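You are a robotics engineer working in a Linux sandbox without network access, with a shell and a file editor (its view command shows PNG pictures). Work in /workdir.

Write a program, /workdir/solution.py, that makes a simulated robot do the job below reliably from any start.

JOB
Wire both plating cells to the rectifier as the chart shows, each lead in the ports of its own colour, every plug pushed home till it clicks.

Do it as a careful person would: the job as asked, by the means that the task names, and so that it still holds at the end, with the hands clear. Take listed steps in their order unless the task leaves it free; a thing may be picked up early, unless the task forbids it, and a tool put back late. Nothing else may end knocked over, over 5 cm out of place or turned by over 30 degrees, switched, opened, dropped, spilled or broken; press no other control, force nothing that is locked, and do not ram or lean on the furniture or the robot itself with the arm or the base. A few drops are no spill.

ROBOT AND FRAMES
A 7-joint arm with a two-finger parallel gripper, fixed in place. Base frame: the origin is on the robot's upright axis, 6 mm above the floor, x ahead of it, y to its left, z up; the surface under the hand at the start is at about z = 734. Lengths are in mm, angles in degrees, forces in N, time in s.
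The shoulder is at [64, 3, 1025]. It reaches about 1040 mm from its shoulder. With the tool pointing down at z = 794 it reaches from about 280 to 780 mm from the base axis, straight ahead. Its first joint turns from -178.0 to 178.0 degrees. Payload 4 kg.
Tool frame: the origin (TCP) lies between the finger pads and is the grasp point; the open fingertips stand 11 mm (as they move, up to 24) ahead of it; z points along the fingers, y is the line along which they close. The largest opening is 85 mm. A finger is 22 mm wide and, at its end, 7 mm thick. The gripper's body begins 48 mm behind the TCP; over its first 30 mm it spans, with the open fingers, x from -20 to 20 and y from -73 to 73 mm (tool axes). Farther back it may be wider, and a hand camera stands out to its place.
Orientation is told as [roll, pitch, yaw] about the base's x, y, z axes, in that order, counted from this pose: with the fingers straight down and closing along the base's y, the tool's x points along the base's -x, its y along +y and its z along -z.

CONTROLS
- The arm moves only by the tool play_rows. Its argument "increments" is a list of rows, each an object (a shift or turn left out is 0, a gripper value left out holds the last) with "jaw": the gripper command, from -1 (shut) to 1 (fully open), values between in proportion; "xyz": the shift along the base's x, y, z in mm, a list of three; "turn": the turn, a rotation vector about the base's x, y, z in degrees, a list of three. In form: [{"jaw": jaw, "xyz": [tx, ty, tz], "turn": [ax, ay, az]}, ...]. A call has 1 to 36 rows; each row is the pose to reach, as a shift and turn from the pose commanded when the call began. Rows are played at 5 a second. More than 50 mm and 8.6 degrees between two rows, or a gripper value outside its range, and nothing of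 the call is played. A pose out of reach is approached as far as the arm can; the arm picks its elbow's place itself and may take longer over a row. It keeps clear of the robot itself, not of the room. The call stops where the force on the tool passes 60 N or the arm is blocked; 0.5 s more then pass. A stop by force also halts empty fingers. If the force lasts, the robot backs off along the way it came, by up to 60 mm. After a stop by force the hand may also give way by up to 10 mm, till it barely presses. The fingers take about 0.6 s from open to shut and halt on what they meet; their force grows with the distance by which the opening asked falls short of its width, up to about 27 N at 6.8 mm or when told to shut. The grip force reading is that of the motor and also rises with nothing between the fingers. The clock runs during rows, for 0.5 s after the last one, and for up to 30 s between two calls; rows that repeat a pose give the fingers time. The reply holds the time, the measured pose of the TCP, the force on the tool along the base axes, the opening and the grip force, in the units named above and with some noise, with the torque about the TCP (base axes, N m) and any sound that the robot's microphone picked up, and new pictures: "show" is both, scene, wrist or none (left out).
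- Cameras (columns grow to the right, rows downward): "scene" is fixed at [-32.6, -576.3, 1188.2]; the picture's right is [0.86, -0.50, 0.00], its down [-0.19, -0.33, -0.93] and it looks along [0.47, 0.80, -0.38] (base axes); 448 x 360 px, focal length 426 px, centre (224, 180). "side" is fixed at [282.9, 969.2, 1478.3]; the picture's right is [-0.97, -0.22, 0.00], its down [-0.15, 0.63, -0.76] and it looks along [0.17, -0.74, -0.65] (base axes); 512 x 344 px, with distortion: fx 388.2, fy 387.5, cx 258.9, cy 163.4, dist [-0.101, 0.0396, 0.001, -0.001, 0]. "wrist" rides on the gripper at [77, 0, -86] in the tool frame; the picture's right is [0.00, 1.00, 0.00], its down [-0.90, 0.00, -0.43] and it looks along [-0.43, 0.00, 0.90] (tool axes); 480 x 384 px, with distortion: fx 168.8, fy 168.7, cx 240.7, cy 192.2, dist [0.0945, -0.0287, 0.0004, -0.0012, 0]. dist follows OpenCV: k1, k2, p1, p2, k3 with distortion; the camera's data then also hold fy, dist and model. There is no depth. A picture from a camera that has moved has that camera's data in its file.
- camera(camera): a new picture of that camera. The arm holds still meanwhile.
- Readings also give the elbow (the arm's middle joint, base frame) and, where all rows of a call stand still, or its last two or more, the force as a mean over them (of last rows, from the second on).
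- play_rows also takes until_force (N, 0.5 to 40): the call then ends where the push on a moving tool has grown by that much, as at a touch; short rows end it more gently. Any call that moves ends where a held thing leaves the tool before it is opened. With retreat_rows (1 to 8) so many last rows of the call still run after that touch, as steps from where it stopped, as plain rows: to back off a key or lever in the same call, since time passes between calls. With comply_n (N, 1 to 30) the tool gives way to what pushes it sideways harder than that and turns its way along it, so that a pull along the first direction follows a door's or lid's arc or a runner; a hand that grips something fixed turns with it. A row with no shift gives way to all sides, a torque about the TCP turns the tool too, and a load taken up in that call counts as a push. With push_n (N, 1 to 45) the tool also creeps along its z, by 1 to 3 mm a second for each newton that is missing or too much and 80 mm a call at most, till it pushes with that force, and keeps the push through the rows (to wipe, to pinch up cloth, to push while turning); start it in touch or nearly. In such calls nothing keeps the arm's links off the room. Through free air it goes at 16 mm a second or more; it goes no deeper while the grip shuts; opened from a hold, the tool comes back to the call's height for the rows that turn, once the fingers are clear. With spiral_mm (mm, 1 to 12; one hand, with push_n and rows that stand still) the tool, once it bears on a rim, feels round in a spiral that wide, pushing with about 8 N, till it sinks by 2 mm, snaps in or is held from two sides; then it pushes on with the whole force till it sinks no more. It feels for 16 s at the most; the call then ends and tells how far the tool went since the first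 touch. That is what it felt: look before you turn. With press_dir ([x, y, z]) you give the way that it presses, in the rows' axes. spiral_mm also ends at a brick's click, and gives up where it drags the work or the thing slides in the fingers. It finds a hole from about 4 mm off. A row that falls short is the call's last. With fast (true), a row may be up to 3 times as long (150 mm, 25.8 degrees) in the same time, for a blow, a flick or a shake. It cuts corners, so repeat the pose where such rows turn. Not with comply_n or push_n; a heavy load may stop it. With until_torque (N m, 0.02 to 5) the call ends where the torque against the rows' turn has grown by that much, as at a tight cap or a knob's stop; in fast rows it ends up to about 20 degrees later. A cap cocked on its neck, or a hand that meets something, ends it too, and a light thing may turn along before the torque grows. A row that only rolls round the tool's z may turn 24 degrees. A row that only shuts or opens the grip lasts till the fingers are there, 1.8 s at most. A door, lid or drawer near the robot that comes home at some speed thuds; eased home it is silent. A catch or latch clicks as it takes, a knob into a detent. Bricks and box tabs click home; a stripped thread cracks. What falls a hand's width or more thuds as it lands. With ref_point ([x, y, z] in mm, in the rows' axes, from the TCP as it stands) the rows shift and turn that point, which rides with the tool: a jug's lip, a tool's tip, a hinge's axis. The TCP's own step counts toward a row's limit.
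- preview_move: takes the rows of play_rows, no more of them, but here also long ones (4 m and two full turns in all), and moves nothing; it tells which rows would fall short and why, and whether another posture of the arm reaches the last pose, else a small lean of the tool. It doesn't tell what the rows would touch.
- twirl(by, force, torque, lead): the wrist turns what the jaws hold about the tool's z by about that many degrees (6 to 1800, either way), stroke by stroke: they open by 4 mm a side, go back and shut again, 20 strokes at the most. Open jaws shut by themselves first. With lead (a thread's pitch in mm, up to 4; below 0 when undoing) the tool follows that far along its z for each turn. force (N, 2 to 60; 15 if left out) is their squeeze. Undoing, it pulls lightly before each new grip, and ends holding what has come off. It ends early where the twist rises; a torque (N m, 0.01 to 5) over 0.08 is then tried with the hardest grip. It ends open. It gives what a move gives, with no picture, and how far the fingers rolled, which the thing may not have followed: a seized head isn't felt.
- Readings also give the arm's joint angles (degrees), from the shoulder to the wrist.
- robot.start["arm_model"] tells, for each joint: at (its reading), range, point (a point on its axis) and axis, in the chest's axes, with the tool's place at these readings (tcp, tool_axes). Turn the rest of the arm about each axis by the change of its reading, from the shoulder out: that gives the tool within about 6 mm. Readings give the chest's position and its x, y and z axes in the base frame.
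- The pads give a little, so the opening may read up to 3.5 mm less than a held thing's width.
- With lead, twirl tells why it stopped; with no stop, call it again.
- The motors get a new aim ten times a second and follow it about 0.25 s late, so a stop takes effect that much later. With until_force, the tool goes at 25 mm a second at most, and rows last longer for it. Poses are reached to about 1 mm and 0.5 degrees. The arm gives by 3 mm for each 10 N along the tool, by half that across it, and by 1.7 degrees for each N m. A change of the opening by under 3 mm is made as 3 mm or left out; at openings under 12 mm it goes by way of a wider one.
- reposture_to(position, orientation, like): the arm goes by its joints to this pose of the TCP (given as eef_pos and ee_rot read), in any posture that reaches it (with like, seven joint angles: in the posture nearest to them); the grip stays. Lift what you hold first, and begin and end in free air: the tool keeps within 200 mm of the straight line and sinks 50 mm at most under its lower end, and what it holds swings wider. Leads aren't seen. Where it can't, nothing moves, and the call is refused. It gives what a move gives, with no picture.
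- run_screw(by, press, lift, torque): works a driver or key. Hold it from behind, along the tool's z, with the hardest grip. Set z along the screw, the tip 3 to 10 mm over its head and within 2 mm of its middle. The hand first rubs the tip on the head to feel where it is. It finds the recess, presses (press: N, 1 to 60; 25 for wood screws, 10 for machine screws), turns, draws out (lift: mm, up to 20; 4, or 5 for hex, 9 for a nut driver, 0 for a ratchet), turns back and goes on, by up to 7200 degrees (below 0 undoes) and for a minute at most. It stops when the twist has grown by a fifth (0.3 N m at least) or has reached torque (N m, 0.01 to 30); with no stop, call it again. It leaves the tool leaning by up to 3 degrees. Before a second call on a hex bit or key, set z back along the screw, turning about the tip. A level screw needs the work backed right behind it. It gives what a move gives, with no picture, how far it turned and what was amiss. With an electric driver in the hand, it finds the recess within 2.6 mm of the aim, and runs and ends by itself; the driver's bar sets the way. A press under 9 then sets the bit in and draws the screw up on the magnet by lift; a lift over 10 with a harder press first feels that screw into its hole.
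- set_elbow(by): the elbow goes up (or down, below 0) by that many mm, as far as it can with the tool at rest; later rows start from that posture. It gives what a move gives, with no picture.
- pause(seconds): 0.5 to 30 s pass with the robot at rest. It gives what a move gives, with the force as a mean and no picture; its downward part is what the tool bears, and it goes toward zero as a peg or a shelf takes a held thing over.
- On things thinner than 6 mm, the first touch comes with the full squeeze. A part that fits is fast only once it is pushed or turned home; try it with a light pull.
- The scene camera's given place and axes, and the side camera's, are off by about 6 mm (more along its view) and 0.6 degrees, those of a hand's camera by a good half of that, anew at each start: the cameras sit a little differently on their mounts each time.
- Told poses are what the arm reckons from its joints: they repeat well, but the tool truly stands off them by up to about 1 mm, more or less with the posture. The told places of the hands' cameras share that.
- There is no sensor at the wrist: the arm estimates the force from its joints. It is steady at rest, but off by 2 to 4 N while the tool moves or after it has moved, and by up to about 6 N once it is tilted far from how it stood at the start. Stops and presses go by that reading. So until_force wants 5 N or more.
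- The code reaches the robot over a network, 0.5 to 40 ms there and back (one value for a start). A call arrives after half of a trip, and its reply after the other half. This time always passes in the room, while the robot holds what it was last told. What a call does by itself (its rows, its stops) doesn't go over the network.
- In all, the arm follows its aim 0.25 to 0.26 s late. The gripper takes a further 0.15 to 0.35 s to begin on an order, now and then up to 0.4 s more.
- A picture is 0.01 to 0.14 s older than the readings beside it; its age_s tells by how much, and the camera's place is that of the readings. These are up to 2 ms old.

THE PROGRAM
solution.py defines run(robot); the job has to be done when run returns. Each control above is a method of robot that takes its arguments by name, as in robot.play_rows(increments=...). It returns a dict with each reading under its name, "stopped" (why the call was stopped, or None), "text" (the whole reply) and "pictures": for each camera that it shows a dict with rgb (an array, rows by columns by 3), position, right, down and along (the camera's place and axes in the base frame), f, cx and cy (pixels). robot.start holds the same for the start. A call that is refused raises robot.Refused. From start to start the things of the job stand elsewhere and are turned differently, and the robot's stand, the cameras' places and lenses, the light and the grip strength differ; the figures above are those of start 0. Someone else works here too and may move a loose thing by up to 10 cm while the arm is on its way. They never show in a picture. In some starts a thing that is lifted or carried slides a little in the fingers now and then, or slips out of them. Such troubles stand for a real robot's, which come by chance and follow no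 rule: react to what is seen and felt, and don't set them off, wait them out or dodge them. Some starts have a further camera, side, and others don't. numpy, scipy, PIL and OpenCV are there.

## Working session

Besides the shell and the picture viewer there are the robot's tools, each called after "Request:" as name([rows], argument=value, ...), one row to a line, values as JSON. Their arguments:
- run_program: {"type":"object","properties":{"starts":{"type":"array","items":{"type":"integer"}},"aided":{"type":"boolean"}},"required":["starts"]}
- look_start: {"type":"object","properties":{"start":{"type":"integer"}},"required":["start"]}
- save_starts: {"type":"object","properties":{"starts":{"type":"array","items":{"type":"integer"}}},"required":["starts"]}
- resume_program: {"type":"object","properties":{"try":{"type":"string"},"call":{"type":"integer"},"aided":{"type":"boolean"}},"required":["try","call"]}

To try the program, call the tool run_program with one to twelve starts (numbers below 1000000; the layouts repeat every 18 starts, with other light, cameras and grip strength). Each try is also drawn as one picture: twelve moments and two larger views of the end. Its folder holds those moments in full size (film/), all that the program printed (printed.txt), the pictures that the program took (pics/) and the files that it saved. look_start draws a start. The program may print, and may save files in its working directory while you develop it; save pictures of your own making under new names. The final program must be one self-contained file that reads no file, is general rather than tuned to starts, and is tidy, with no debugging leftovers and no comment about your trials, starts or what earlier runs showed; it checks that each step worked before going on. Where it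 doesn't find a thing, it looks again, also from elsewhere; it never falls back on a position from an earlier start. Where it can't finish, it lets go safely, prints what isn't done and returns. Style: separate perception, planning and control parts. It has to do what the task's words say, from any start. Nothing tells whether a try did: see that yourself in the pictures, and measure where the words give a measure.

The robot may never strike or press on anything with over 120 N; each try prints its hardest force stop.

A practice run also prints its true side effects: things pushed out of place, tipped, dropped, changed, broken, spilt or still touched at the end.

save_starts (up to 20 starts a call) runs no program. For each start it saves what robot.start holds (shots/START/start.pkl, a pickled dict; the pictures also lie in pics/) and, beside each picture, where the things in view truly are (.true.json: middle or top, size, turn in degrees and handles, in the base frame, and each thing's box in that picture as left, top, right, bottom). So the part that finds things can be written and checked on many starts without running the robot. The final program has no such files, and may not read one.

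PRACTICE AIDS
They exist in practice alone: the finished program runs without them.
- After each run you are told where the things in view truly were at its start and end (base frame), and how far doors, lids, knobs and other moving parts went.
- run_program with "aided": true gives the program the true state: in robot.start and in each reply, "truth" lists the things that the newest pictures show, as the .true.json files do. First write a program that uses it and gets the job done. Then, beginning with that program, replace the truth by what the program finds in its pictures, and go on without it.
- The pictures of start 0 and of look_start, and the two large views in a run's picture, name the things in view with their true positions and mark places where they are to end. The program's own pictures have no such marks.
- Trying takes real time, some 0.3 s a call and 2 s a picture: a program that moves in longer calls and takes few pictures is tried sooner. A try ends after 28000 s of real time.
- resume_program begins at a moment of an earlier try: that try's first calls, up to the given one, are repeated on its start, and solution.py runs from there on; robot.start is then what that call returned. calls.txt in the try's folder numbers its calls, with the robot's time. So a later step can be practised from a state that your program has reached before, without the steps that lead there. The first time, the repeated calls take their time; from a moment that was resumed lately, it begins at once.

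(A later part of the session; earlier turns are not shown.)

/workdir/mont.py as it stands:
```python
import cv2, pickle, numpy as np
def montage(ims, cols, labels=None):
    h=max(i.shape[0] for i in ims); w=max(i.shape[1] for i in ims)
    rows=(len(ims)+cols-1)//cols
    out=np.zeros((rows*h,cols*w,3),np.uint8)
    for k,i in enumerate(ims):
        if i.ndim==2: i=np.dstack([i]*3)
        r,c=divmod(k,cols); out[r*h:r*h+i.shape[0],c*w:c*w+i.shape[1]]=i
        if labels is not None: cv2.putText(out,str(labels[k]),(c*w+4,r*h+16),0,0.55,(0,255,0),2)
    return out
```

```bash
cd /workdir && cat src/60_arm.py src/65_hand.py src/70_job.py exp/harness.py
```

```text
# ======================================================================================
# Control
# ======================================================================================

class Arm:
    """Moves the hand through bench-frame poses and keeps the latest readings."""

    ROWS_PER_CALL = 36

    def __init__(self, robot, bench):
        self.robot, self.bench = robot, bench
        self.shoulder_in_base = np.add(robot.start["chest position"], robot.start["arm_model"]["point"][1])
        self.sounds = []
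        self._note(robot.start)
        self._aim_at_measured()

    def _note(self, reply):
        self.reply = reply
        if reply.get("heard"):
            self.sounds.append(str(reply["heard"]))

    def _measured(self):
        turn = Rotation.from_euler("xyz", self.reply["ee_rot"], degrees=True).as_matrix()
        return np.array(self.reply["eef_pos"], float), turn @ TOOL_DOWN

    def _aim_at_measured(self):
        self.aim = self._measured()

    def _in_base(self, pose):
        return self.bench.frame.outward(pose.tcp), about_z(self.bench.frame.yaw) @ pose.axes

    def _in_bench(self, tcp, axes):
        turn = Rotation.from_matrix(about_z(-self.bench.frame.yaw) @ axes @ TOOL_DOWN)
        _, pitch, yaw = turn.as_euler("xyz", degrees=True)
        return Pose(self.bench.frame.inward(tcp), yaw, -pitch)

    @property
    def pose(self):
        return self._in_bench(*self._measured())

    @property
    def aimed_pose(self):
        return self._in_bench(*self.aim)

    @property
    def shoulder(self):
        return self.bench.frame.inward(self.shoulder_in_base)

    @property
    def force(self):
        return np.array(self.reply["contact_force"], float) @ about_z(self.bench.frame.yaw)

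    @property
    def opening(self):
        return float(self.reply["width"])

    def look(self):
        picture = self.robot.camera(camera="wrist")["pictures"]["wrist"]
        return View(picture, self.bench, self._measured(), self.opening)

    def _rows(self, poses, opening=None):
        rows = []
        for tcp, axes in map(self._in_base, poses):
            turn = Rotation.from_matrix(axes @ self.aim[1].T).as_rotvec(degrees=True)
            rows.append({"xyz": (tcp - self.aim[0]).tolist(), "turn": turn.tolist()})
            if opening is not None:
                rows[-1]["jaw"] = 2.0 * opening / FULL_OPENING - 1.0
        return rows

    def _spaced(self, waypoints, step):
        stops = [self.aimed_pose, *waypoints]
        legs = [(a, b) for a, b in zip(stops, stops[1:]) if not np.allclose([*a.tcp, a.yaw, a.lean], [*b.tcp, b.yaw, b.lean], atol=0.05)]
        return [pose for a, b in legs for pose in a.steps_to(b, step, 7.0)] or [stops[-1]]

    def play(self, waypoints, step=35.0, opening=None, dwell=0, **options):
        """Go through the waypoints; False if the arm stopped or fell short on the way."""
        poses = self._spaced(waypoints, step) + [waypoints[-1]] * dwell
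        for first in range(0, len(poses), self.ROWS_PER_CALL):
            part = poses[first:first + self.ROWS_PER_CALL]
            self._note(self.robot.play_rows(increments=self._rows(part, opening), **options))
            if self.reply["stopped"] or "out of reach" in self.reply["text"] or "push_n" in options:
                self._aim_at_measured()
                return False
            self.aim = self._in_base(part[-1])
        return True

    def move(self, *waypoints, **options):
        if not self.play(waypoints, **options):
            raise Trouble(f"the arm did not get through: {self.reply['stopped'] or 'out of reach'}")

    def take_posture(self, pose, like):
        tcp, axes = self._in_base(pose)
        angles = Rotation.from_matrix(axes @ TOOL_DOWN).as_euler("xyz", degrees=True)
        try:
            self._note(self.robot.reposture_to(position=tcp.tolist(), orientation=angles.tolist(), like=like))
        except self.robot.Refused:
            return False
        self._aim_at_measured()
        return not self.reply["stopped"]



class Hand:
    """Takes plugs and cords, carries them, pushes plugs home and lets go."""

    OPEN = 24.0
    TOUCH, PROBE, PUSH = 8.0, 11.0, 40.0
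    INSIDE = 3.5                   # a pin that is so deep is in its hole

    def __init__(self, arm):
        self.arm = arm
        self.pin = None            # tool-frame place of the held plug's pin tip
        self.level = None          # the lean at which that plug lies level

    @property
    def room(self):
        return Room(self.arm.bench, self.arm.shoulder)

    def travel(self, pose, opening=OPEN):
        self.arm.move(*self.room.way_over(self.arm.aimed_pose, pose), step=48.0, opening=opening)

    def _set_opening(self, opening):
        self.arm.play([self.arm.aimed_pose], opening=opening, dwell=3)

    def _come_down(self, pose):
        """Lower the hand to a pose, stopping at a touch; how far it stayed above it."""
        self.arm.move(pose.shifted(22.0 * UP), step=20.0)
        if not self.arm.play([pose], step=4.0, until_force=self.TOUCH):
            self.arm.play([pose.at_height(self.arm.pose.tcp[2] + 0.5)])
        return self.arm.pose.tcp[2] - pose.tcp[2]

    def _check_hold(self):
        if abs(self.arm.opening - 2 * PLUG_HALF_WIDTH) > 2.0:
            raise Trouble(f"the fingers stand {self.arm.opening:.1f} mm apart, which is not a plug's width")

    def take(self, plug, grip):
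        if self._come_down(grip.pose(plug.frame)) > 3.0:
            raise Trouble(f"the fingers came down on something beside the {plug.colour} plug")
        self._set_opening(0.0)
        self._check_hold()
        pose = self.arm.pose
        self.pin = (plug.frame.outward([PIN_TIP, 0.0, 0.0]) - pose.tcp) @ pose.axes * [1, 0, 1]
        self.level = pose.lean

    def _with_pin_at(self, port, depth):
        pose = Pose(port.place + depth * ahead(0.0), 0.0, self.level)
        return pose.shifted(-pose.axes @ self.pin)

    def _pin_from(self, port):
        pose = self.arm.pose
        return pose.tcp + pose.axes @ self.pin - port.place

    def carry_to(self, port):
        start, end = self.arm.aimed_pose, self._with_pin_at(port, -STAND_OFF)
        over = end.shifted((CARRY_HEIGHT - PORT_HEIGHT) * UP)
        lifted = start.at_height(over.tcp[2])
        drawn_back = start.shifted(4.0 * UP - 20.0 * ahead(start.yaw))
        self.arm.move(lifted, *self.room.way_round(lifted, over, self.pin[None]), end, step=22.0)
        self._check_hold()

    def _line_up(self, port):
        """Take out what the arm fell short by; small moves are made more exactly than long ones."""
        self.arm.move(self._with_pin_at(port, -5.0), step=4.0)
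        self.arm.move(self.arm.aimed_pose.shifted(-self._pin_from(port) * [0, 1, 1]))

    def _advance(self, distance, force):
        self.arm.play([self.arm.aimed_pose.shifted(distance * ahead(0.0))], step=1.5, until_force=force)

    def _clicked(self):
        return any("snap" in sound or "click" in sound for sound in self.arm.sounds)

    def find_hole(self, port):
        self.arm.sounds.clear()
        self._line_up(port)
        self._advance(15.0, self.PROBE)
        print("probe", self._pin_from(port), self.arm.force)
        if self._pin_from(port)[0] < self.INSIDE:
            self.arm.play([self._with_pin_at(port, -2.0)], step=3.0)
            self.arm.play([self.arm.aimed_pose], dwell=3, push_n=10.0, spiral_mm=6.0,
                          press_dir=ahead(self.arm.bench.frame.yaw).tolist())
            print("spiral", self._pin_from(port), self.arm.force)
        if self._pin_from(port)[0] < self.INSIDE and not self._clicked():
            raise Trouble(f"the pin did not find the {port}")

    def _push(self, port):
        """Push in short steps until the click, or until the plug goes no farther."""
        for _ in range(12):
            left = PIN_TIP - PLUG_HALF_LENGTH - self._pin_from(port)[0]
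            if self._clicked() or left < -3.0 or -self.arm.force[0] > self.PUSH:
                break
            self._advance(max(left, 0.0) + 3.0, self.PUSH)
            print("push", self._pin_from(port), self.arm.force, self.arm.sounds)
        self._relax()

    def _relax(self):
        aimed = self.arm.aimed_pose
        self.arm.play([Pose(self.arm.pose.tcp, aimed.yaw, aimed.lean).shifted(-1.0 * ahead(0.0))], step=3.0)

    def push_home(self, port):
        self._push(port)
        if not self._clicked():
            self._set_opening(self.OPEN)
            behind = Grip(self.level, PLUG_TAIL - 3.0, 0.0, self.OPEN).pose(port.seat).shifted(-8.0 * ahead(0.0))
            self.arm.move(behind, step=8.0)
            self._set_opening(0.0)
            self.pin = (port.place + (PIN_TIP - PLUG_HALF_LENGTH - 11.0) * ahead(0.0) - behind.tcp) @ behind.axes
            self._push(port)
        if not self._clicked():
            self.pin = None
            raise Trouble(f"the plug did not click in the {port}")
        self.pin = None

    def tug(self, pinch, end):
        if self._come_down(pinch) > 3.0:
            raise Trouble("the fingers came down on something beside the cord")
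        self._set_opening(0.0)
        if not 1.0 < self.arm.opening < 10.0:
            raise Trouble("the fingers missed the cord")
        raised = [pose.shifted(12.0 * UP) for pose in (pinch, end)]
        self.arm.move(*raised, end.shifted(4.0 * UP), step=5.0, until_force=12.0)

    def let_go(self):
        """Lay down a plug that is still held, open the fingers and lift the hand clear."""
        if self.pin is not None:
            pose = self.arm.aimed_pose
            back = pose.shifted(-60.0 * ahead(0.0)) if pose.tcp[0] > -200.0 else pose
            self.arm.play([back, back.at_height(PLUG_HALF_WIDTH + 2.0 - (back.axes @ self.pin)[2])],
                          step=5.0, until_force=15.0)
            self.pin = None
        self._set_opening(self.OPEN)
        pose = self.arm.aimed_pose
        self.arm.play([pose.at_height(max(pose.tcp[2], 95.0))], step=20.0)


# ======================================================================================
# The job
# ======================================================================================

class Job:
    MOST_STEPS = 40
    WORK_HEADING = 22.0            # the bench is looked for here first
    PANEL_VIEWS = ((260, 0, 22), (250, 35, 15), (240, -35, 25), (205, 0, 25))      # distance, heading, lean

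    def __init__(self, robot):
        self.bench = Bench(Frame(ROUGH_BENCH_Z * UP))
        self.arm = Arm(robot, self.bench)
        self.hand = Hand(self.arm)

    def _over_shoulder(self, heading, distance, height, lean):
        return Pose(self.arm.shoulder * [1, 1, 0] + distance * ahead(heading) + height * UP, heading, lean)

    def take_work_posture(self):
        """Flip the wrist, so that the hand can turn far to both sides."""
        heading = self.WORK_HEADING
        like = [heading - 40, 40, -80, 90, -130, -80, -40]
        for distance, height, lean in ((390, 340, 10), (470, 300, 35), (480, 260, 45), (420, 260, 35)):
            pose = self._over_shoulder(heading, distance, height, lean)
            if self.arm.take_posture(pose, like) or self.arm.play([pose]) and self.arm.take_posture(pose, like):
                return

    def find_station(self):
        for turn in (0, -25, 25, -55, 55):
            self.arm.move(self._over_shoulder(self.WORK_HEADING + turn, 470, 340, 25), opening=FULL_OPENING)
            found = find_rectifier(self.arm.look())
            if found:
                self.bench.frame = Frame(self.bench.frame.outward(found.origin), self.bench.frame.yaw + found.yaw)
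                feet = [np.array([*CELL_SEARCH_AT, 0.0]) * [1, side, 1] for side in (1, -1)]
                self.bench.units = [Unit(np.zeros(3), RECTIFIER_PORTS, RECTIFIER_BOXES),
                                    *[Unit(foot, CELL_PORTS, CELL_BOXES) for foot in feet]]
                return
        raise Trouble("the rectifier was not found")

    def measure_ports(self):
        views, sightings = [], []
        for unit in self.bench.units:
            for distance, heading, lean in self.PANEL_VIEWS:
                pose = self.hand.room.viewpoint(unit.foot + PORT_HEIGHT * UP, distance, heading, lean)
                if pose:
                    self.hand.travel(pose, FULL_OPENING)
                    views.append(self.arm.look())
                    known = any(sighting[1] is unit for sighting in sightings)
                    sightings += sight_ports(views[-1], unit, 10 if known else 40)
                if sightings:
                    adjust_bench(self.bench, sightings)
        sightings = [each for view in views for unit in self.bench.units for each in sight_ports(view, unit, 0)]
        if len(sightings) < 30 or adjust_bench(self.bench, sightings, sight_fingertips(views)) > 1.0:
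            raise Trouble("the ports could not be measured")
        self.bench.ports = read_ports(self.bench, sightings)
        print("bench", len(sightings), self.bench.frame, self.bench.mount)

    def survey(self):
        spots = [(-70, -380), (-70, -125), (-70, 125), (-70, 380), (-230, 380), (-230, 125), (-230, -125), (-230, -380)]
        first = min(range(len(spots)), key=lambda k: np.linalg.norm(spots[k] - self.arm.pose.tcp[:2]))
        views = []
        for x, y in spots[first:] + spots[:first]:
            pose = self.hand.room.viewpoint([x, y, 0.0], 325.0, 0.0, 0.0)
            if pose:
                self.hand.travel(pose)
                views.append(self.arm.look())
        lead_map = LeadMap(views)
        return [lead for colour in COLOURS for lead in find_leads(
            lead_map, colour, [port for port in self.bench.ports if port.wired and port.colour == colour])]

    def plug_in(self, step):
        self.hand.travel(step.grip.pose(step.plug.frame).shifted(LOOK_HEIGHT * UP))
        plug = fit_plug([lead_evidence(self.arm.look())], step.plug.colour, step.plug.frame)
        print("close", round(plug.score, 2), step.plug.frame.inward(plug.place), round(plug.frame.yaw - step.plug.frame.yaw))
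        if plug.score < 0.35 or np.linalg.norm(plug.place - step.plug.place) > 6.0:
            raise Trouble(f"the {plug.colour} plug is no longer where it was seen")
        self.hand.take(plug, step.grip)
        self.hand.carry_to(step.port)
        self.arm.look()
        self.hand.find_hole(step.port)
        self.hand.push_home(step.port)
        step.port.wired = True

    def wire(self):
        for _ in range(self.MOST_STEPS):
            try:
                leads = self.survey()
                if all(port.wired for port in self.bench.ports):
                    return
                step = plan_step(leads, self.hand.room)
                if isinstance(step, Tug):
                    self.hand.travel(step.pinch.shifted(LOOK_HEIGHT * UP), 16.0)
                    self.hand.tug(step.pinch, step.end)
                else:
                    self.plug_in(step)
            except Trouble as trouble:
                print(f"Trying again: {trouble}.")
            self.hand.let_go()


def run(robot):
    job = Job(robot)
    try:
        job.take_work_posture()
        job.find_station()
        job.measure_ports()
        job.wire()
    except Trouble as trouble:
        print(f"Stopped: {trouble}.")
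    empty = [str(port) for port in job.bench.ports if not port.wired]
    print("Not wired: " + ", ".join(empty) if empty else "All twelve plugs are home.")


# ---- development harness (not part of the final program) ----
import pickle as _pk, time as _tm, builtins as _bi, copy as _cp, traceback as _tb
class _Rec:
    def __init__(s, robot):
        s._r=robot; s.start=robot.start; s.Refused=robot.Refused; s.log=[('start',{},robot.start)]; s.f=open('trace.txt','w'); s.notes=[]
    def __getattr__(s, name):
        def call(**kw):
            try: rep=getattr(s._r,name)(**kw)
            except s.Refused as e:
                s.log.append((name,kw,('refused',str(e)))); print(len(s.log)-1,name,'REFUSED',e,file=s.f); raise
            s.log.append((name,kw,rep))
            if 'eef_pos' in rep:
                extra={k:v for k,v in rep.items() if k not in('t','eef_pos','ee_rot','contact_force','ft_torque','width','grasp_force','joint angles','elbow','chest position','chest axes','pictures','text','truth','arm_model','stopped','mean force') and not k.startswith(('joints allow','stopped in'))}
                print(len(s.log)-1,rep['t'],{k:v for k,v in kw.items() if k not in('increments','press_dir','position','orientation','like')} or '',rep['eef_pos'],rep['ee_rot'],'F',rep['contact_force'],'w',rep['width'],rep['grasp_force'],'q',[round(x) for x in rep['joint angles']],(rep['stopped'] or '')[:70],extra or '',file=s.f,flush=True)
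            else: print(len(s.log)-1,name,file=s.f,flush=True)
            return rep
        return call
_run=run; _plan=plan_step; _R=[]
def plan_step(leads,room,*a):
    r=_R[0]; step=None
    try: step=_plan(leads,room,*a)
    finally:
        r.notes.append((len(r.log),_plain(room.bench),[[(p.colour,p.frame.origin,p.frame.yaw,p.score,room.bench.ports.index(p.port) if p.port else None,p.cord) for p in l] for l in leads]))
        print('leads',' '.join('%s[%s]'%(l[0].colour[0],' '.join('W%d'%p.place[1] if p.port else '%d,%d,%d:%.1f'%(*p.place[:2],p.frame.yaw,p.score) for p in l)) for l in leads))
    print('STEP',len(r.notes)-1,type(step).__name__,step.plug.colour,step.plug.place[:2].round(),round(step.plug.frame.yaw),*([step.port.place[1].round(),step.grip] if isinstance(step,PlugIn) else [v for k,v in vars(step).items() if k!='plug']))
    return step
def _plain(b): return (b.frame.origin,b.frame.yaw,b.mount,[u.foot for u in b.units],[(p.place,p.colour,p.metal,p.unit,p.wired) for p in b.ports])
def run(robot):
    global print
    np.set_printoptions(precision=1,suppress=True,linewidth=170)
    r=_Rec(robot); _R.append(r); t0=_tm.time(); Job.MOST_STEPS=_MOST
    def print(*a,**k):
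        if 'file' in k: return _bi.print(*a,**k)
        _bi.print('##',*a,file=r.f,flush=True)
        if str(a[0])[:1].isupper() and not str(a[0])[:2].isupper(): _bi.print(len(r.log),*a)
    try: _run(r)
    except Exception: _bi.print(_tb.format_exc()[-700:])
    finally:
        _pk.dump(r.log,open('log.pkl','wb')); _pk.dump(r.notes,open('notes.pkl','wb')); _bi.print('steps',len(r.notes),'real',round(_tm.time()-t0),'cpu',round(_tm.process_time()))
```

```bash
cd /workdir && cat dev.py steps.py tr.sh; ls runs/009_start2 runs/009_start2/pics runs/008_start12; cat src/30_panels.py
```

```text
import glob, pickle, json, sys, cv2, numpy as np, time
from mont import montage
np.set_printoptions(precision=2,suppress=True,linewidth=170)
for _f in sorted(glob.glob('/workdir/src/*.py')): exec(compile(open(_f).read(),_f,'exec'),globals())
def log(name): return pickle.load(open(glob.glob(f'/workdir/runs/{name}/log.pkl')[0],'rb'))
def views_of(L,bench):
    out=[];w=85;last=None
    for i,(n,kw,r) in enumerate(L):
        if isinstance(r,tuple): continue
        if 'width' in r: w=r['width'];last=r
        if n=='camera' and 'wrist' in r['pictures']:
            v=View(r['pictures']['wrist'],bench,(np.array(last['eef_pos']),Rotation.from_euler('xyz',last['ee_rot'],degrees=True).as_matrix()@TOOL_DOWN),w); v.call=i; v.truth=r.get('truth'); v.reply=last; out.append(v)
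    return out
def u8(x,g=150): 
    x=np.clip(np.asarray(x,float)*g,0,255).astype(np.uint8); return np.ascontiguousarray(x[...,::-1]) if x.ndim==3 else x
def big(x,k): return cv2.resize(x,None,fx=k,fy=k,interpolation=cv2.INTER_CUBIC)
def calib(name,nv=12):
    L=log(name); bench=Bench(Frame(ROUGH_BENCH_Z*UP)); V=views_of(L,bench)
    f=find_rectifier(V[0]); bench.frame=Frame(bench.frame.outward(f.origin),f.yaw)
    bench.units=[Unit(np.zeros(3),RECTIFIER_PORTS,RECTIFIER_BOXES)]+[Unit(np.array([-80,s*260.,0]),CELL_PORTS,CELL_BOXES) for s in (1,-1)]
    S=[]
    for i,v in enumerate(V[1:1+nv]):
        S+=sight_ports(v,bench.units[i//4],40 if i%4==0 else 10)
        if S: adjust_bench(bench,S)
    S=[s for v in V[1:1+nv] for u in bench.units for s in sight_ports(v,u,0)]
    return L,bench,V,S,adjust_bench(bench,S)

def known(name):
    o,y,m=pickle.load(open('calib.pkl','rb'))[name]; bench=Bench(Frame(o,y),m)
    bench.units=[Unit(np.zeros(3),RECTIFIER_PORTS,RECTIFIER_BOXES)]+[Unit(np.array([-80,s*260.,0]),CELL_PORTS,CELL_BOXES) for s in (1,-1)]
    return bench,views_of(log(name),bench)

def show_map(m,leads,k=1):
    e=m.cords; im=np.clip(255*(1-e[...,0:1]*[1,1,0]-np.maximum(e[...,1:2],.6*m.plugs[...,1:2])*[1,1,1]-e[...,2:3]*[1,.3,.1]),0,255).astype(np.uint8)[::-1,::-1].copy()
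    im=big(im,k)
    def px(p):
        c=np.moveaxis(m._cells(np.asarray(p)),0,-1); return np.round(((np.array(e.shape[:2])-.5-c)*k-.5)[...,::-1]).astype(np.int32)
    for a,b in leads:
        cv2.polylines(im,[px(a.cord)],False,(255,128,0),1)
        for p in (a,b): cv2.arrowedLine(im,px(p.tail),px(p.frame.outward([31,0,0])),(0,200,0) if p.score>.4 else (255,0,255),1,tipLength=.3)
    show_map.px=px
    return im
def truth_plugs(bench,V):
    T={tuple(np.round(np.array(t['centre'])/3)):t for v in V for t in v.truth or [] if 'plug' in t['name']}.values()
    return [Frame(bench.frame.inward(t['centre'])-3*ahead(t['yaw']+90-bench.frame.yaw),t['yaw']+90-bench.frame.yaw) for t in T]
def err(p,T):
    if not T: return ''
    q=min(T,key=lambda f:np.linalg.norm(f.origin-p.place)); d=q.inward(p.place)
    return '(%.1f %.1f %.0f)'%(d[0],d[1],wrap(p.frame.yaw-q.yaw)) if np.linalg.norm(d)<20 else '(?)'

class Run:
    def __init__(s,name):
        s.dir=glob.glob(f'/workdir/runs/{name}')[0]; s.L=log(name); s.notes=pickle.load(open(s.dir+'/notes.pkl','rb'))
        s.bench=s.bench_at(0); s.V=views_of(s.L,s.bench); s.shoulder=s.bench.frame.inward(np.add(s.L[0][2]['chest position'],s.L[0][2]['arm_model']['point'][1]))
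    def bench_at(s,k):
        o,y,m,feet,ports=s.notes[k][1]; b=Bench(Frame(o,y),m)
        b.units=[Unit(feet[0],RECTIFIER_PORTS,RECTIFIER_BOXES)]+[Unit(f,CELL_PORTS,CELL_BOXES) for f in feet[1:]]
        b.ports=[Port(*p) for p in ports]; return b
    def survey(s,k):
        if len(s.notes[k])>3: return [v for v in s.V if v.call in s.notes[k][3]]
        return [v for v in s.V if v.call<s.notes[k][0]][-8:]
    def leads(s,k,b=None):
        b=b or s.bench_at(k); out=[]
        for l in s.notes[k][2]:
            a,c=[Plug(c,Frame(o,y),sc,None if p is None else b.ports[p],None,cord) for c,o,y,sc,p,cord in l]; a.partner,c.partner=c,a; out.append((a,c))
        return out
    def view(s,call): return min(s.V,key=lambda v:abs(v.call-call))
def mosaic(views,xs=np.arange(20,-480,-1.6),ys=np.arange(500,-500,-1.6),z=7.):
    P=grid(xs,ys,[z]); best=np.zeros(P.shape[:2]); out=np.zeros(P.shape)
    for v in views:
        rgb,seen=v.read(P,v.rgb,v.free); w=(seen>.99)/np.linalg.norm(P-v.place,axis=-1); out[w>best]=rgb[w>best]; best=np.maximum(w,best)
    return u8(out,170)
from dev import *
r=Run(sys.argv[1]); ks=[int(a) for a in sys.argv[3:]] or range(len(r.notes)); ims=[]
import re
lab={int(l.split()[2]):' '.join(l.split()[2:])[:44] for l in open(r.dir+'/trace.txt') if l.startswith('## STEP')}
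px=lambda p:np.round(np.stack([(500-np.asarray(p)[...,1])/1.6,(20-np.asarray(p)[...,0])/1.6],-1)).astype(np.int32)
for k in ks:
    im=mosaic(r.survey(k))
    for a,b in r.leads(k):
        for q in px(a.cord)[::2]: cv2.circle(im,q,1,(255,128,0),-1)
        for p in (a,b):
            if not p.port: cv2.arrowedLine(im,px(p.place),px(p.frame.outward([45,0,0])),(0,200,0) if p.score>.45 else (255,0,255),1,tipLength=.3)
    ims.append(im)
cv2.imwrite(f'v/{sys.argv[2]}.png',montage(ims,3,[lab.get(k,k) for k in ks]))
#!/bin/sh
# tr.sh run from to
awk -v a=$2 -v b=$3 '/^[0-9]/{n=$1} n>=a&&n<=b' /workdir/runs/$1/trace.txt | grep -v '^## leads' | sed "s/the force on the tool changed by as much as was.*/TOUCH/; s/until_force/uf/; s/stopped in //; s/, / /g; s/np.float64//g; s/\([0-9]\.[0-9]\)[0-9]*/\1/g" | cut -c1-190
runs/008_start12:
calls.txt
film
film.png
log.pkl
notes.pkl
pics
printed.txt
solution.py
trace.txt

runs/009_start2:
calls.txt
film
film.png
pics
printed.txt
solution.py

runs/009_start2/pics:
385_wrist.json
385_wrist.png
386_scene.json
386_scene.png
387_side.json
387_side.png
388_wrist.json
388_wrist.png

# ---- The rectifier, the cells and their ports ----------------------------------------

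def find_rectifier(view):
    """Rough frame of the rectifier's panel, from its blue top; None if it is not in view."""
    step, (depth, half_width, height) = 5.0, RECTIFIER_BOXES[0][1]
    span = np.arange(-1000.0, 1000.0, step)
    plane = grid(span, span, [height])
    rgb, seen = view.read(plane, cv2.blur(view.rgb, (3, 3)), view.free)
    blue = hues(rgb)[2] * seen
    best_score, best = 0.55, None
    for yaw in np.arange(0.0, 180.0, 1.5):
        along, across = np.abs(turned_grid(190, yaw, step))
        top = (along < depth / 2) & (across < half_width)
        around = (along < depth / 2 + 25) & (across < half_width + 25) & ~top
        score = mean_over(blue, top) - 1.5 * mean_over(blue, around)
        if score.max() > best_score:
            best_score, best = score.max(), (plane.reshape(-1, 3)[score.argmax()] * [1, 1, 0], yaw)
    if best is None:
        return None
    middle, yaw = best
    if ahead(yaw) @ (middle - view.place) < 0:
        yaw -= 180.0
    return Frame(middle - depth / 2 * ahead(yaw), yaw)


def panel_print(view, seen, points):
    """A panel seen from straight ahead, in 1 mm cells: its colours and how strongly it is printed on."""
    rgb, shown = view.read(points, view.rgb, seen)
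    paleness = cv2.GaussianBlur(rgb.min(axis=-1), (0, 0), 0.7)
    blank = cv2.morphologyEx(paleness, cv2.MORPH_CLOSE, np.ones((35, 35), np.uint8))
    return rgb, (1.0 - paleness / (blank + 1e-3)) * shown


def find_port_row(view, seen, unit, slack):
    """Rough places of a row of discs that is spaced like the unit's ports, or None."""
    reach = max(unit.offsets) + slack + 25
    ys, zs = np.arange(-reach, reach + 1), PORT_HEIGHT + np.arange(-slack - 20, slack + 21)
    radius = np.hypot(*turned_grid(18, 0.0))
    sight = unit.foot + PORT_HEIGHT * UP - view.place

    def at_ports(image):
        return np.array([ndimage.shift(image, (-offset, 0), order=0) for offset in unit.offsets])

    best_score, best = 0.5, None
    for depth in np.arange(-slack, slack + 1, 10.0):
        points = unit.foot + grid([0.0], ys, zs) + depth * sight / np.linalg.norm(sight)
        rgb, ink = panel_print(view, seen, points)
        ink = ramp(ink, 0.15, 0.5)
        disc = mean_over(ink, radius < PORT_RADIUS - 1) - mean_over(ink, abs(radius - PORT_RADIUS - 3.5) < 2)
        score = at_ports(0.6 * ndimage.maximum_filter(disc, 7) + 0.4 * disc).mean(axis=0)
        for hue in hues(rgb)[:2]:
            score *= at_ports(mean_over(hue, radius < PORT_RADIUS - 2)).max(axis=0) > 0.5
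        if score.max() > best_score:
            middle = points.reshape(-1, 3)[score.argmax()]
            near = [np.abs(points - middle - [0, offset, 0]).max(axis=-1) < 7 for offset in unit.offsets]
            best_score, best = score.max(), [points[cells][disc[cells].argmax()] for cells in near if cells.any()]
    return best if best and len(best) == len(unit.offsets) else None


def fit_disc(view, place, seen):
    """Middle of the port's disc near a place, within the panel's plane; None unless it shows clearly."""
    turns = np.radians(np.arange(0, 360, 10))
    spokes = np.stack([0 * turns, np.cos(turns), np.sin(turns)], axis=-1)
    paleness, radius = view.rgb.min(axis=-1), PORT_RADIUS
    for slack in (6.0, 4.0, 3.5):
        radii = radius + np.arange(-slack, slack + 0.1, 0.25)
        values, shown = view.read(place + spokes[:, None] * radii[:, None], paleness, seen)
        if shown.min() < 0.99:
            return None
        rise = np.maximum(np.diff(ndimage.gaussian_filter1d(values, 2.0, axis=1), axis=1), 0.0) ** 3
        edge = rise @ (radii[1:] - 0.125) / (rise.sum(axis=1) + 1e-12)
        terms = np.column_stack([np.ones(len(spokes)), spokes[:, 1:]])
        fit = least_squares(lambda x: terms @ x - edge, [radius, 0, 0], loss="cauchy", f_scale=0.3)
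        radius, place = fit.x[0], place + [0.0, *fit.x[1:]]
        if abs(radius - PORT_RADIUS) > 2.5:
            return None
    contrast = np.median(values[:, 0]) / (np.median(values[:, -1]) + 1e-3)
    return place if np.quantile(np.abs(fit.fun), 0.85) < 0.8 and contrast < 0.75 else None


def sight_ports(view, unit, slack):
    """(view, unit, port number, pixel) for each of the unit's ports that shows clearly."""
    sight = unit.foot + PORT_HEIGHT * UP - view.place
    distance = np.linalg.norm(sight)
    if distance > 420 or sight[0] < 0.35 * distance:
        return []
    seen = view.beside([box for other in view.bench.units if other is not unit for box in other.boxes], 2.0)
    places = find_port_row(view, seen, unit, slack) if slack else list(unit.port_places)
    discs = [fit_disc(view, place, seen) for place in places or []]
    return [(view, unit, k, view.project(disc)) for k, disc in enumerate(discs) if disc is not None]


def sight_fingertips(views):
    """(view, tool-frame point, pixel) for the inner corner of each open fingertip."""
    view = views[0]
    still = np.median([other.rgb.mean(axis=-1) for other in views], axis=0)
    span = np.arange(-12.0, 12.1, 0.2)

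    def edge(points):
        profile = view.read(view.from_tool(points), still)[0].mean(axis=0)
        steepest = np.diff(profile)[14:-14].argmax() + 14
        part = profile[steepest - 14:steepest + 15]
        return np.interp((part[0] + part[-1]) / 2, np.maximum.accumulate(part), span[steepest - 14:steepest + 15])

    found = []
    for side in (1, -1):
        corner = np.array([OPEN_FINGERTIP[0], side * (view.opening / 2 + OPEN_FINGERTIP[1]), OPEN_FINGERTIP[2]])
        x, y, z = corner
        for _ in range(2):
            x += edge(grid(x + span, y + side * np.arange(2.0, 4.6, 0.5), [z]).swapaxes(0, 1))
            y -= side * edge(grid(x - np.arange(3.0, 9.0), y - side * span, [z]))
        found.append((view, corner, view.project_from_tool([x, y, z])))
    return found


def adjust_bench(bench, sightings, fingertips=(), felt_z=None):
    """Fit the bench frame, the cells' places and the hand camera's error to what was seen and felt.

    Returns the typical miss in pixels.
    """
    cells = bench.units[1:]
    start = np.concatenate([bench.mount, bench.frame.origin, [bench.frame.yaw], *[c.foot[:2] for c in cells]])
    by_view = [(view, list(group)) for view, group in itertools.groupby(sightings, lambda s: s[0])]

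    def misses(x):
        bench.mount, bench.frame = x[:6].copy(), Frame(x[6:9].copy(), x[9])
        for cell, foot in zip(cells, x[10:].reshape(-1, 2)):
            cell.foot = np.array([*foot, 0.0])
        places = {unit: unit.port_places for unit in bench.units}
        pixels = [view.project([places[unit][k] for _, unit, k, _ in group]) - [s[3] for s in group]
                  for view, group in by_view]
        priors = [x[:3] / 12.0, x[3:6] / 1.2, (x[6:] - start[6:]) / 100.0]
        priors += 4 * [view.project_from_tool(point) - pixel for view, point, pixel in fingertips]
        if felt_z is not None:
            priors.append(np.full(16, x[8] - felt_z) / 2.0)
        return np.concatenate([np.concatenate(pixels).ravel(), *priors])

    fit = least_squares(misses, start, loss="soft_l1", f_scale=0.3)
    return float(np.median(np.hypot(*misses(fit.x)[:2 * len(sightings)].reshape(-1, 2).T)))



def read_ports(bench, sightings):
    """The twelve ports with their colours and metals, three to each channel and cell."""
    ring = grid([0.0], [-6.0, 0.0, 6.0], [-6.0, 6.0])
    groups = []
    for unit in bench.units:
        for first in range(0, len(unit.offsets), 3):
            places = unit.port_places[first:first + 3]
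            views = [[view for view, u, k, _ in sightings if u is unit and k == first + n] for n in range(3)]
            if not all(views):
                raise Trouble("not all ports were seen")
            looks = []
            for place, shown_in in zip(places, views):
                red, yellow, _ = hues(np.array([view.read(place + ring, view.rgb)[0] for view in shown_in]))
                looks.append({"red": red.mean(), "yellow": yellow.mean(), "black": 0.0})
            colours = max(itertools.permutations(COLOURS), key=lambda order: sum(map(dict.get, looks, order)))
            groups.append((unit is bench.units[0], label_width(views[1], places[1]), places, colours))
    groups.sort(key=lambda group: group[:2])
    return [Port(place, colour, metal, "channel" if on_rectifier else "cell")
            for (on_rectifier, _, places, colours), metal in zip(groups, itertools.cycle(("zinc", "nickel")))
            for place, colour in zip(places, colours)]


def label_width(views, place):
    """Width of the metal's name that is printed below a middle port; zinc is the shorter word."""
    ys = np.arange(-52.0, 53.0)
    points = place + grid([0.0], ys, np.arange(-30.0, -17.0))
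    ink = np.median([panel_print(view, view.free, points)[1].mean(axis=1) for view in views], axis=0)
    return float(np.ptp(ys[ink >= 0.5 * ink.max()]))
```

View /workdir/start0/pics/000_side.png

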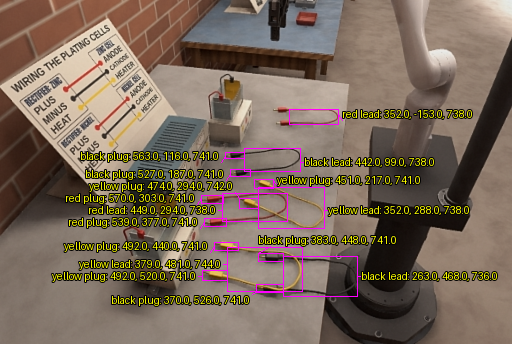

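```bash
cd /workdir && python -c "
import cv2,glob
from mont import montage
fs=sorted(glob.glob('runs/009_start2/pics/*.png'))
cv2.imwrite('v/c.png',montage([cv2.resize(cv2.imread(f),(640,480)) for f in fs],2,fs))
"; python steps.py 008_start12 a 0 2 4 5 6 7 8 9 10; grep -E "STEP|Trying" runs/008_start12/trace.txt | cut -c1-100 | head -30
```

```text
## STEP 0 PlugIn black [-134. -234.] -6 -304.0 Grip(lean=20.0, along=-4.0, above_bench=1.2, opening=
## STEP 1 PlugIn black [-125. -156.] 17 -70.0 Grip(lean=20.0, along=-4.0, above_bench=1.2, opening=2
## STEP 2 PlugIn red [-101.   75.] 1 30.0 Grip(lean=20.0, along=-4.0, above_bench=1.2, opening=24.0)
## STEP 3 PlugIn red [-102.  157.] 21 216.0 Grip(lean=20.0, along=-4.0, above_bench=1.2, opening=24.
## STEP 4 PlugIn yellow [-267.  154.] 19 260.0 Grip(lean=20.0, along=-4.0, above_bench=1.2, opening=
## STEP 5 Tug yellow [-205.   98.] 22 Pose(tcp=array([-256.5,   84.2,   24.6]), yaw=-16.500000000000
## STEP 6 PlugIn yellow [-271.   41.] -65 110.0 Grip(lean=20.0, along=-4.0, above_bench=1.2, opening
## STEP 7 PlugIn red [-206. -273.] 32 -30.0 Grip(lean=20.0, along=-4.0, above_bench=1.2, opening=24.
## Trying again: a red plug lies where it cannot be taken.
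## Trying again: a red plug lies where it cannot be taken.
## Trying again: a red plug lies where it cannot be taken.
## STEP 11 Tug red [-156. -318.] -83 Pose(tcp=array([-191.5, -117.6,   27. ]), yaw=-100.230832855713
## STEP 12 Tug red [-147. -305.] -92 Pose(tcp=array([-151.8, -220.4,   24.6]), yaw=-74.5000000000000
## Trying again: the arm did not get through: stopped in row 20: the force on the tool changed by as
## STEP 13 Tug red [-172. -255.] -75 Pose(tcp=array([-208.1, -134.4,   24.6]), yaw=-70.0000000000000
## STEP 14 PlugIn red [-159. -179.] -80 -260.0 Grip(lean=20.0, along=-4.0, above_bench=1.2, opening=
## STEP 15 PlugIn black [-37. 464.] 0 304.0 Grip(lean=20.0, along=-4.0, above_bench=1.2, opening=24.
## STEP 16 Tug black [-91. 359.] 44 Pose(tcp=array([-171. ,  276.9,   27. ]), yaw=48.000000000000114
## STEP 17 PlugIn black [-151.  343.] 52 70.0 Grip(lean=28.0, along=-4.0, above_bench=1.2, opening=2
```

View /workdir/v/c.png

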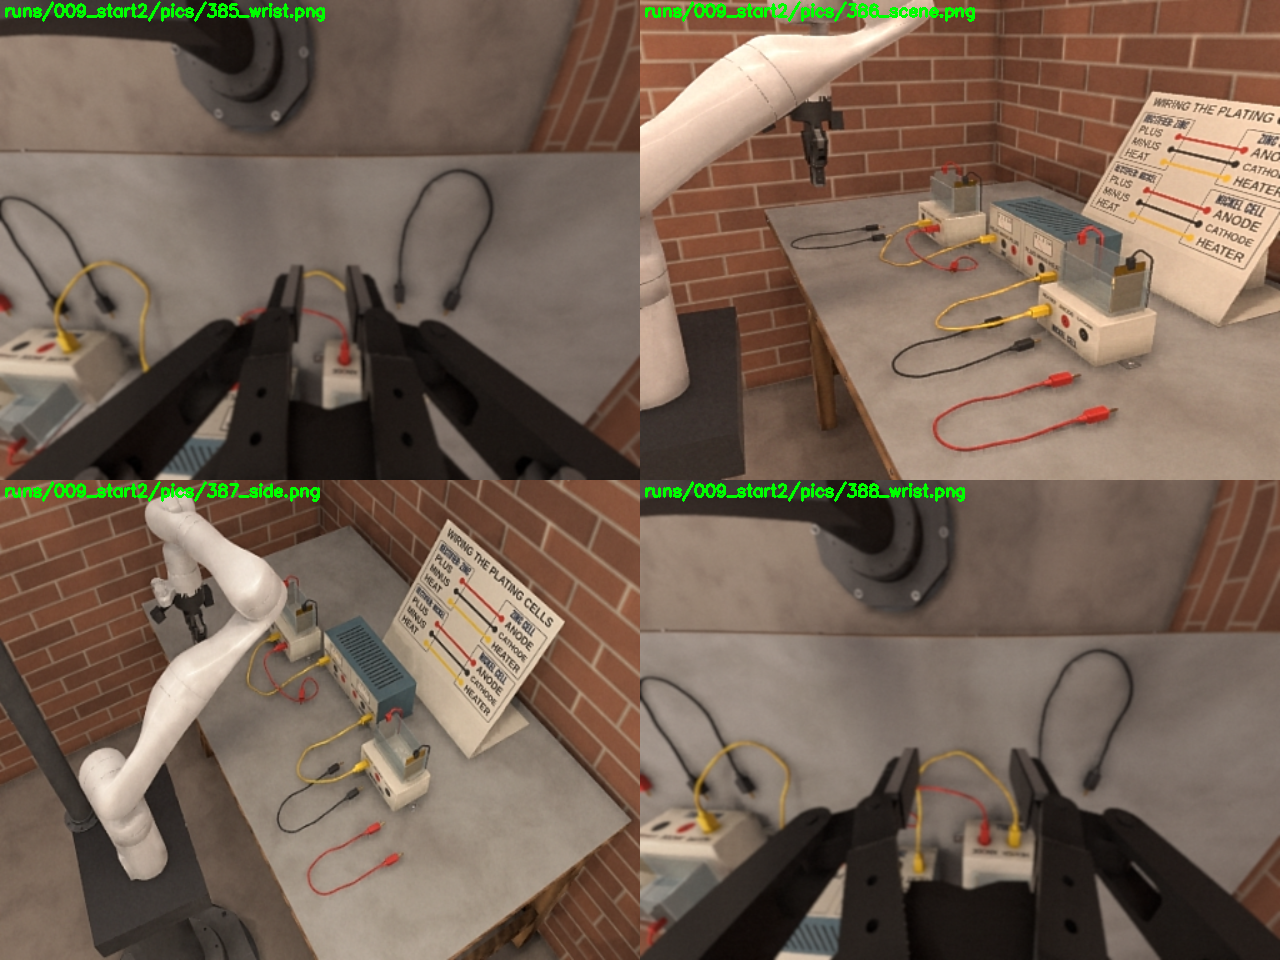

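View /workdir/v/a.png

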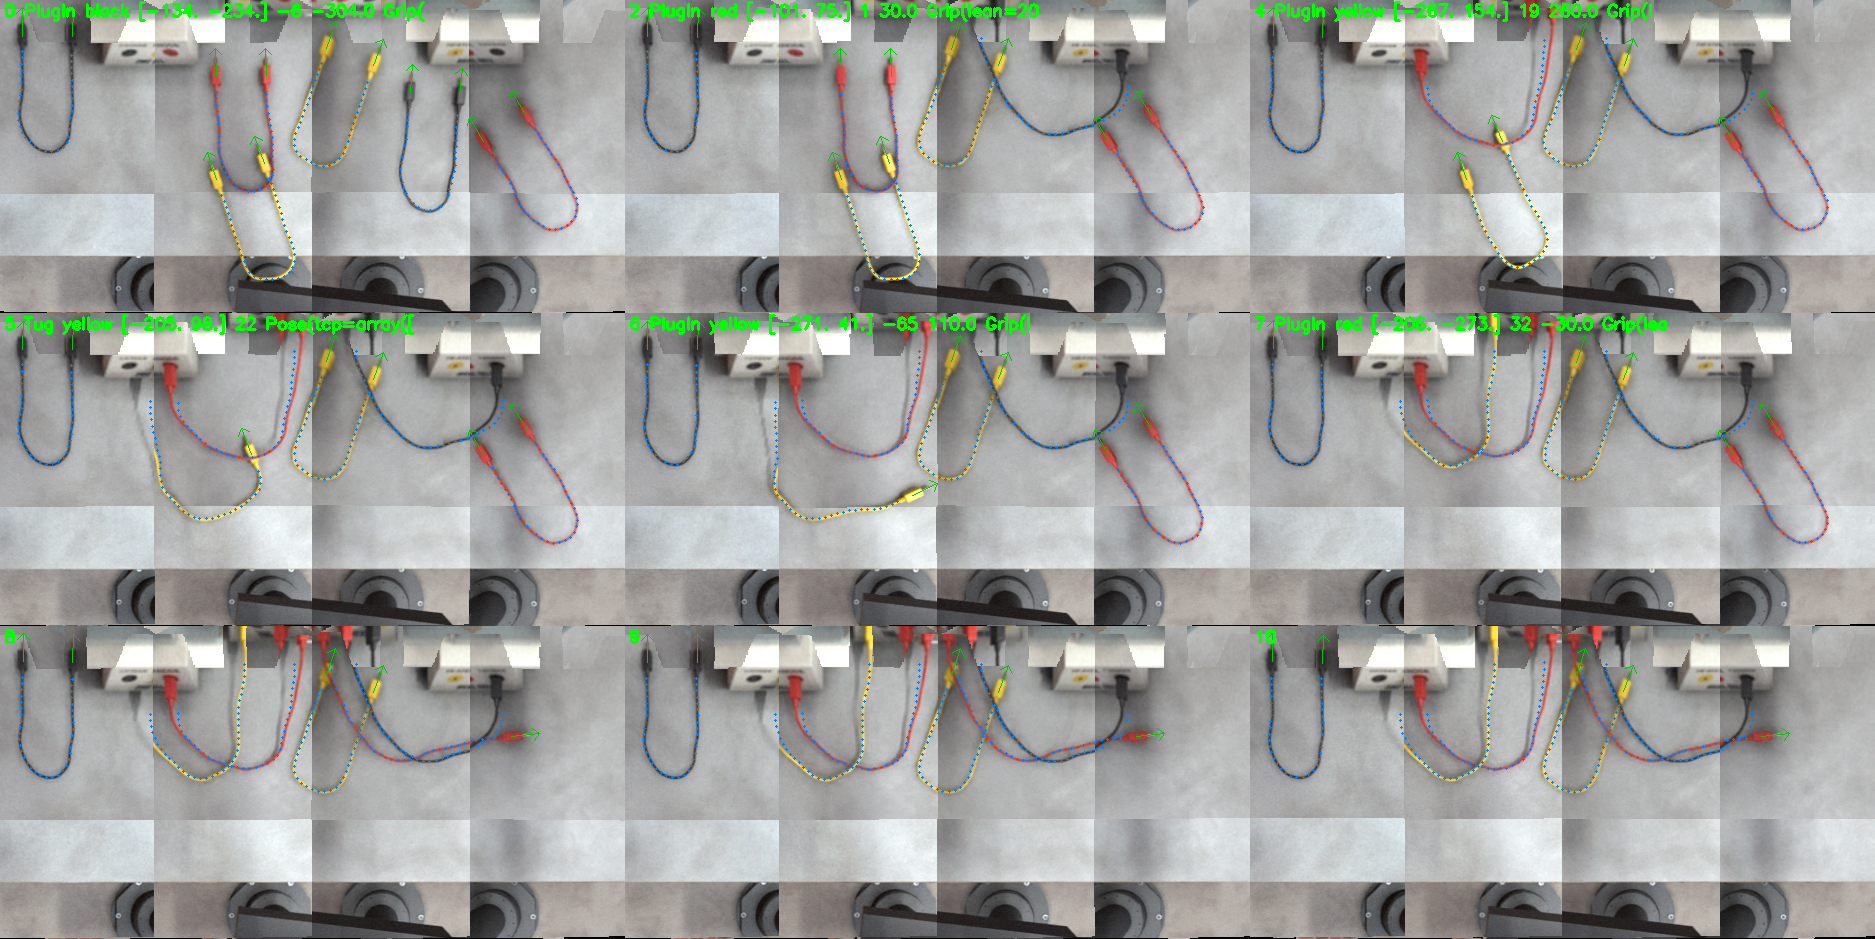

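```bash
cd /workdir && grep -E "STEP|Trying" runs/008_start2/trace.txt | cut -c1-90 | head -12; grep -n "STEP.*Tug" runs/008_start2/trace.txt | head -3 | cut -c1-50; head -5 runs/008_start2/calls.txt | cut -c1-150; sed -n '344,346p' runs/008_start2/calls.txt | cut -c1-150; ./tr.sh 008_start2 366 392; cat runs/009_start2/printed.txt | cut -c1-200
```

```text
## STEP 0 PlugIn yellow [-147. -106.] -4 -216.0 Grip(lean=20.0, along=-4.0, above_bench=1.
## STEP 1 PlugIn yellow [-140.  -28.] 31 -110.0 Grip(lean=20.0, along=-4.0, above_bench=1.
## STEP 2 PlugIn yellow [-212.  219.] 30 260.0 Grip(lean=20.0, along=-4.0, above_bench=1.2
## Trying again: the arm did not get through: stopped in row 9: the held thing left the to
## STEP 3 PlugIn yellow [-167.  149.] -13 110.0 Grip(lean=20.0, along=-4.0, above_bench=1.
## STEP 4 PlugIn yellow [-112.  258.] 37 260.0 Grip(lean=28.0, along=-4.0, above_bench=1.2
## STEP 5 PlugIn red [-56. -52.] 30 216.0 Grip(lean=20.0, along=-4.0, above_bench=1.2, ope
## STEP 6 Tug red [-92.  68.] -142 Pose(tcp=array([-52.2,  46.9,  27. ]), yaw=41.769167144
## STEP 7 Tug red [-96.  41.] -169 Pose(tcp=array([-62.4,  46.9,  24.6]), yaw=0.7691671442
## STEP 8 Tug red [-121.  -22.] -111 Pose(tcp=array([-102.5,   17.4,   24.6]), yaw=35.4999
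## STEP 9 Tug red [-99.  44.] -88 Pose(tcp=array([-97.7,  90.3,  24.6]), yaw=62.5000000000
## STEP 10 Tug red [-186.  109.] -97 Pose(tcp=array([-177.6,   96.7,   24.6]), yaw=46.5577
257:## STEP 6 Tug red [-92.  68.] -142 Pose(tcp=ar
282:## STEP 7 Tug red [-96.  41.] -169 Pose(tcp=ar
307:## STEP 8 Tug red [-121.  -22.] -111 Pose(tcp=
1 1.3 s play_rows
2 13.4 s reposture_to
3 14.3 s play_rows
4 14.3 s camera
5 18.2 s play_rows
344 601.2 s play_rows
345 601.9 s play_rows
346 603.9 s play_rows
366 623.5  [474.2 559.3 928.3] [0.2 -11.8 4.5] F [2.2 -2.1 -2.1] w 23.5 0.0 q [50 57 -25 42 -149 -79 -63]  {'stops so far': '3 the hardest at 84 N'}
367 camera
368 625.4  [355.4 551.6 945.3] [0.1 0.0 4.8] F [0.4 -1.1 -0.6] w 23.5 0.0 q [50 52 -33 50 -155 -84 -70]  {'stops so far': '3 the hardest at 84 N'}
369 camera
## STEP 12 PlugIn red [-168.  155.] 31 30.0 Grip(lean=10.0 along=-3.0 above_bench=5.0 opening=24.0)
370 637.6  [490.2 332.2 828.1] [0.2 -9.7 35.6] F [2.2 0.7 -1.6] w 23.5 0.0 q [15 46 -38 94 -139 -44 -35]  {'stops so far': '3 the hardest at 84 N'}
371 camera
## close 0.9 [-1.2  0.8  0. ] 0
372 638.6  [488.7 333.2 790.5] [0.4 -9.8 35.9] F [1.9 -1.0 -1.2] w 23.5 0.0 q [16 49 -36 96 -136 -39 -38]  {'stops so far': '3 the hardest at 84 N'}
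373 640.3 {'uf': 8.0} [489.1 332.6 769.1] [0.3 -9.8 35.9] F [3.2 -1.2 -0.7] w 23.5 0.1 q [17 51 -34 96 -134 -37 -39]  {'stops so far': '3 the hardest at 84 N'}
374 642.0  [489.1 332.6 769.0] [0.4 -9.8 35.8] F [3.3 -1.2 -0.7] w 14.0 34.1 q [17 51 -34 96 -134 -37 -39]  {'stops so far': '3 the hardest at 84 N'}
375 645.0  [623.5 220.7 803.7] [0.4 -9.5 4.5] F [0.7 1.4 -0.1] w 14.0 34.1 q [7 52 -30 80 -144 -48 -44]  {'stops so far': '3 the hardest at 84 N'}
376 camera
377 645.9  [630.0 221.6 804.5] [0.4 -9.4 4.6] F [-0.2 0.7 0.0] w 14.0 33.5 q [7 53 -30 79 -144 -49 -43]  {'stops so far': '3 the hardest at 84 N'}
378 646.6  [630.3 220.5 802.0] [0.4 -9.5 4.6] F [0.7 0.9 -0.6] w 14.0 34.0 q [7 53 -30 79 -144 -48 -43]  {'stops so far': '3 the hardest at 84 N'}
379 649.1 {'uf': 11.0} [642.6 221.9 802.2] [0.0 -9.4 4.6] F [-5.9 -1.2 0.2] w 14.0 33.9 q [7 54 -30 76 -144 -50 -42]  {'stops so far': '3 the hardest at 84 N'}
## probe [ 7.1 -0.3 -0.1] [-6.  -0.8  0.2]
380 651.2 {'uf': 40.0} [649.5 222.7 802.4] [-0.1 -8.9 4.7] F [-14.2 -2.1 5.6] w 14.0 33.7 q [7 55 -30 73 -144 -52 -40]  {'heard': 'snap' 'stops so far': '3 the hardest at 84 N'}
## push [13.8  0.1 -0.2] [-14.3  -1.    5.6] ['snap']
381 652.4  [649.2 222.5 802.1] [0.2 -9.6 4.7] F [2.5 2.9 -3.5] w 14.0 33.8 q [7 55 -30 74 -144 -51 -41]  {'stops so far': '3 the hardest at 84 N'}
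382 654.3  [649.0 222.8 802.1] [0.1 -9.7 4.6] F [0.3 0.3 0.4] w 23.5 0.1 q [7 55 -30 74 -144 -50 -41]  {'stops so far': '3 the hardest at 84 N'}
383 655.2  [647.5 222.9 832.3] [0.1 -9.6 4.7] F [-0.2 0.0 -1.8] w 23.5 0.1 q [7 52 -31 74 -145 -54 -40]  {'stops so far': '3 the hardest at 84 N'}
384 656.5  [533.3 309.3 945.8] [0.0 -0.1 4.8] F [2.4 -1.0 -0.9] w 24.1 0.2 q [15 44 -37 68 -154 -76 -46]  {'stops so far': '3 the hardest at 84 N'}
385 camera
386 659.0  [474.4 559.6 928.4] [0.3 -11.8 4.5] F [2.7 -0.3 -1.5] w 24.1 0.0 q [48 58 -31 41 -144 -80 -65]  {'stops so far': '3 the hardest at 84 N'}
387 camera
388 661.0  [355.6 551.2 944.7] [0.2 0.2 4.6] F [0.4 0.2 -0.1] w 24.1 0.1 q [49 52 -35 50 -153 -84 -71]  {'stops so far': '3 the hardest at 84 N'}
389 camera
390 662.7  [373.7 296.3 945.2] [0.5 0.1 4.6] F [1.6 0.2 -0.3] w 24.1 0.0 q [15 28 -41 97 -160 -62 -58]  {'stops so far': '3 the hardest at 84 N'}
391 camera
392 664.6  [392.5 47.5 944.9] [0.3 0.2 4.6] F [-0.5 -0.5 -0.6] w 24.1 0.0 q [-27 16 -42 114 -168 -56 -17]  {'stops so far': '3 the hardest at 84 N'}
50.7 [1.6, -0.2, -1.1]
```

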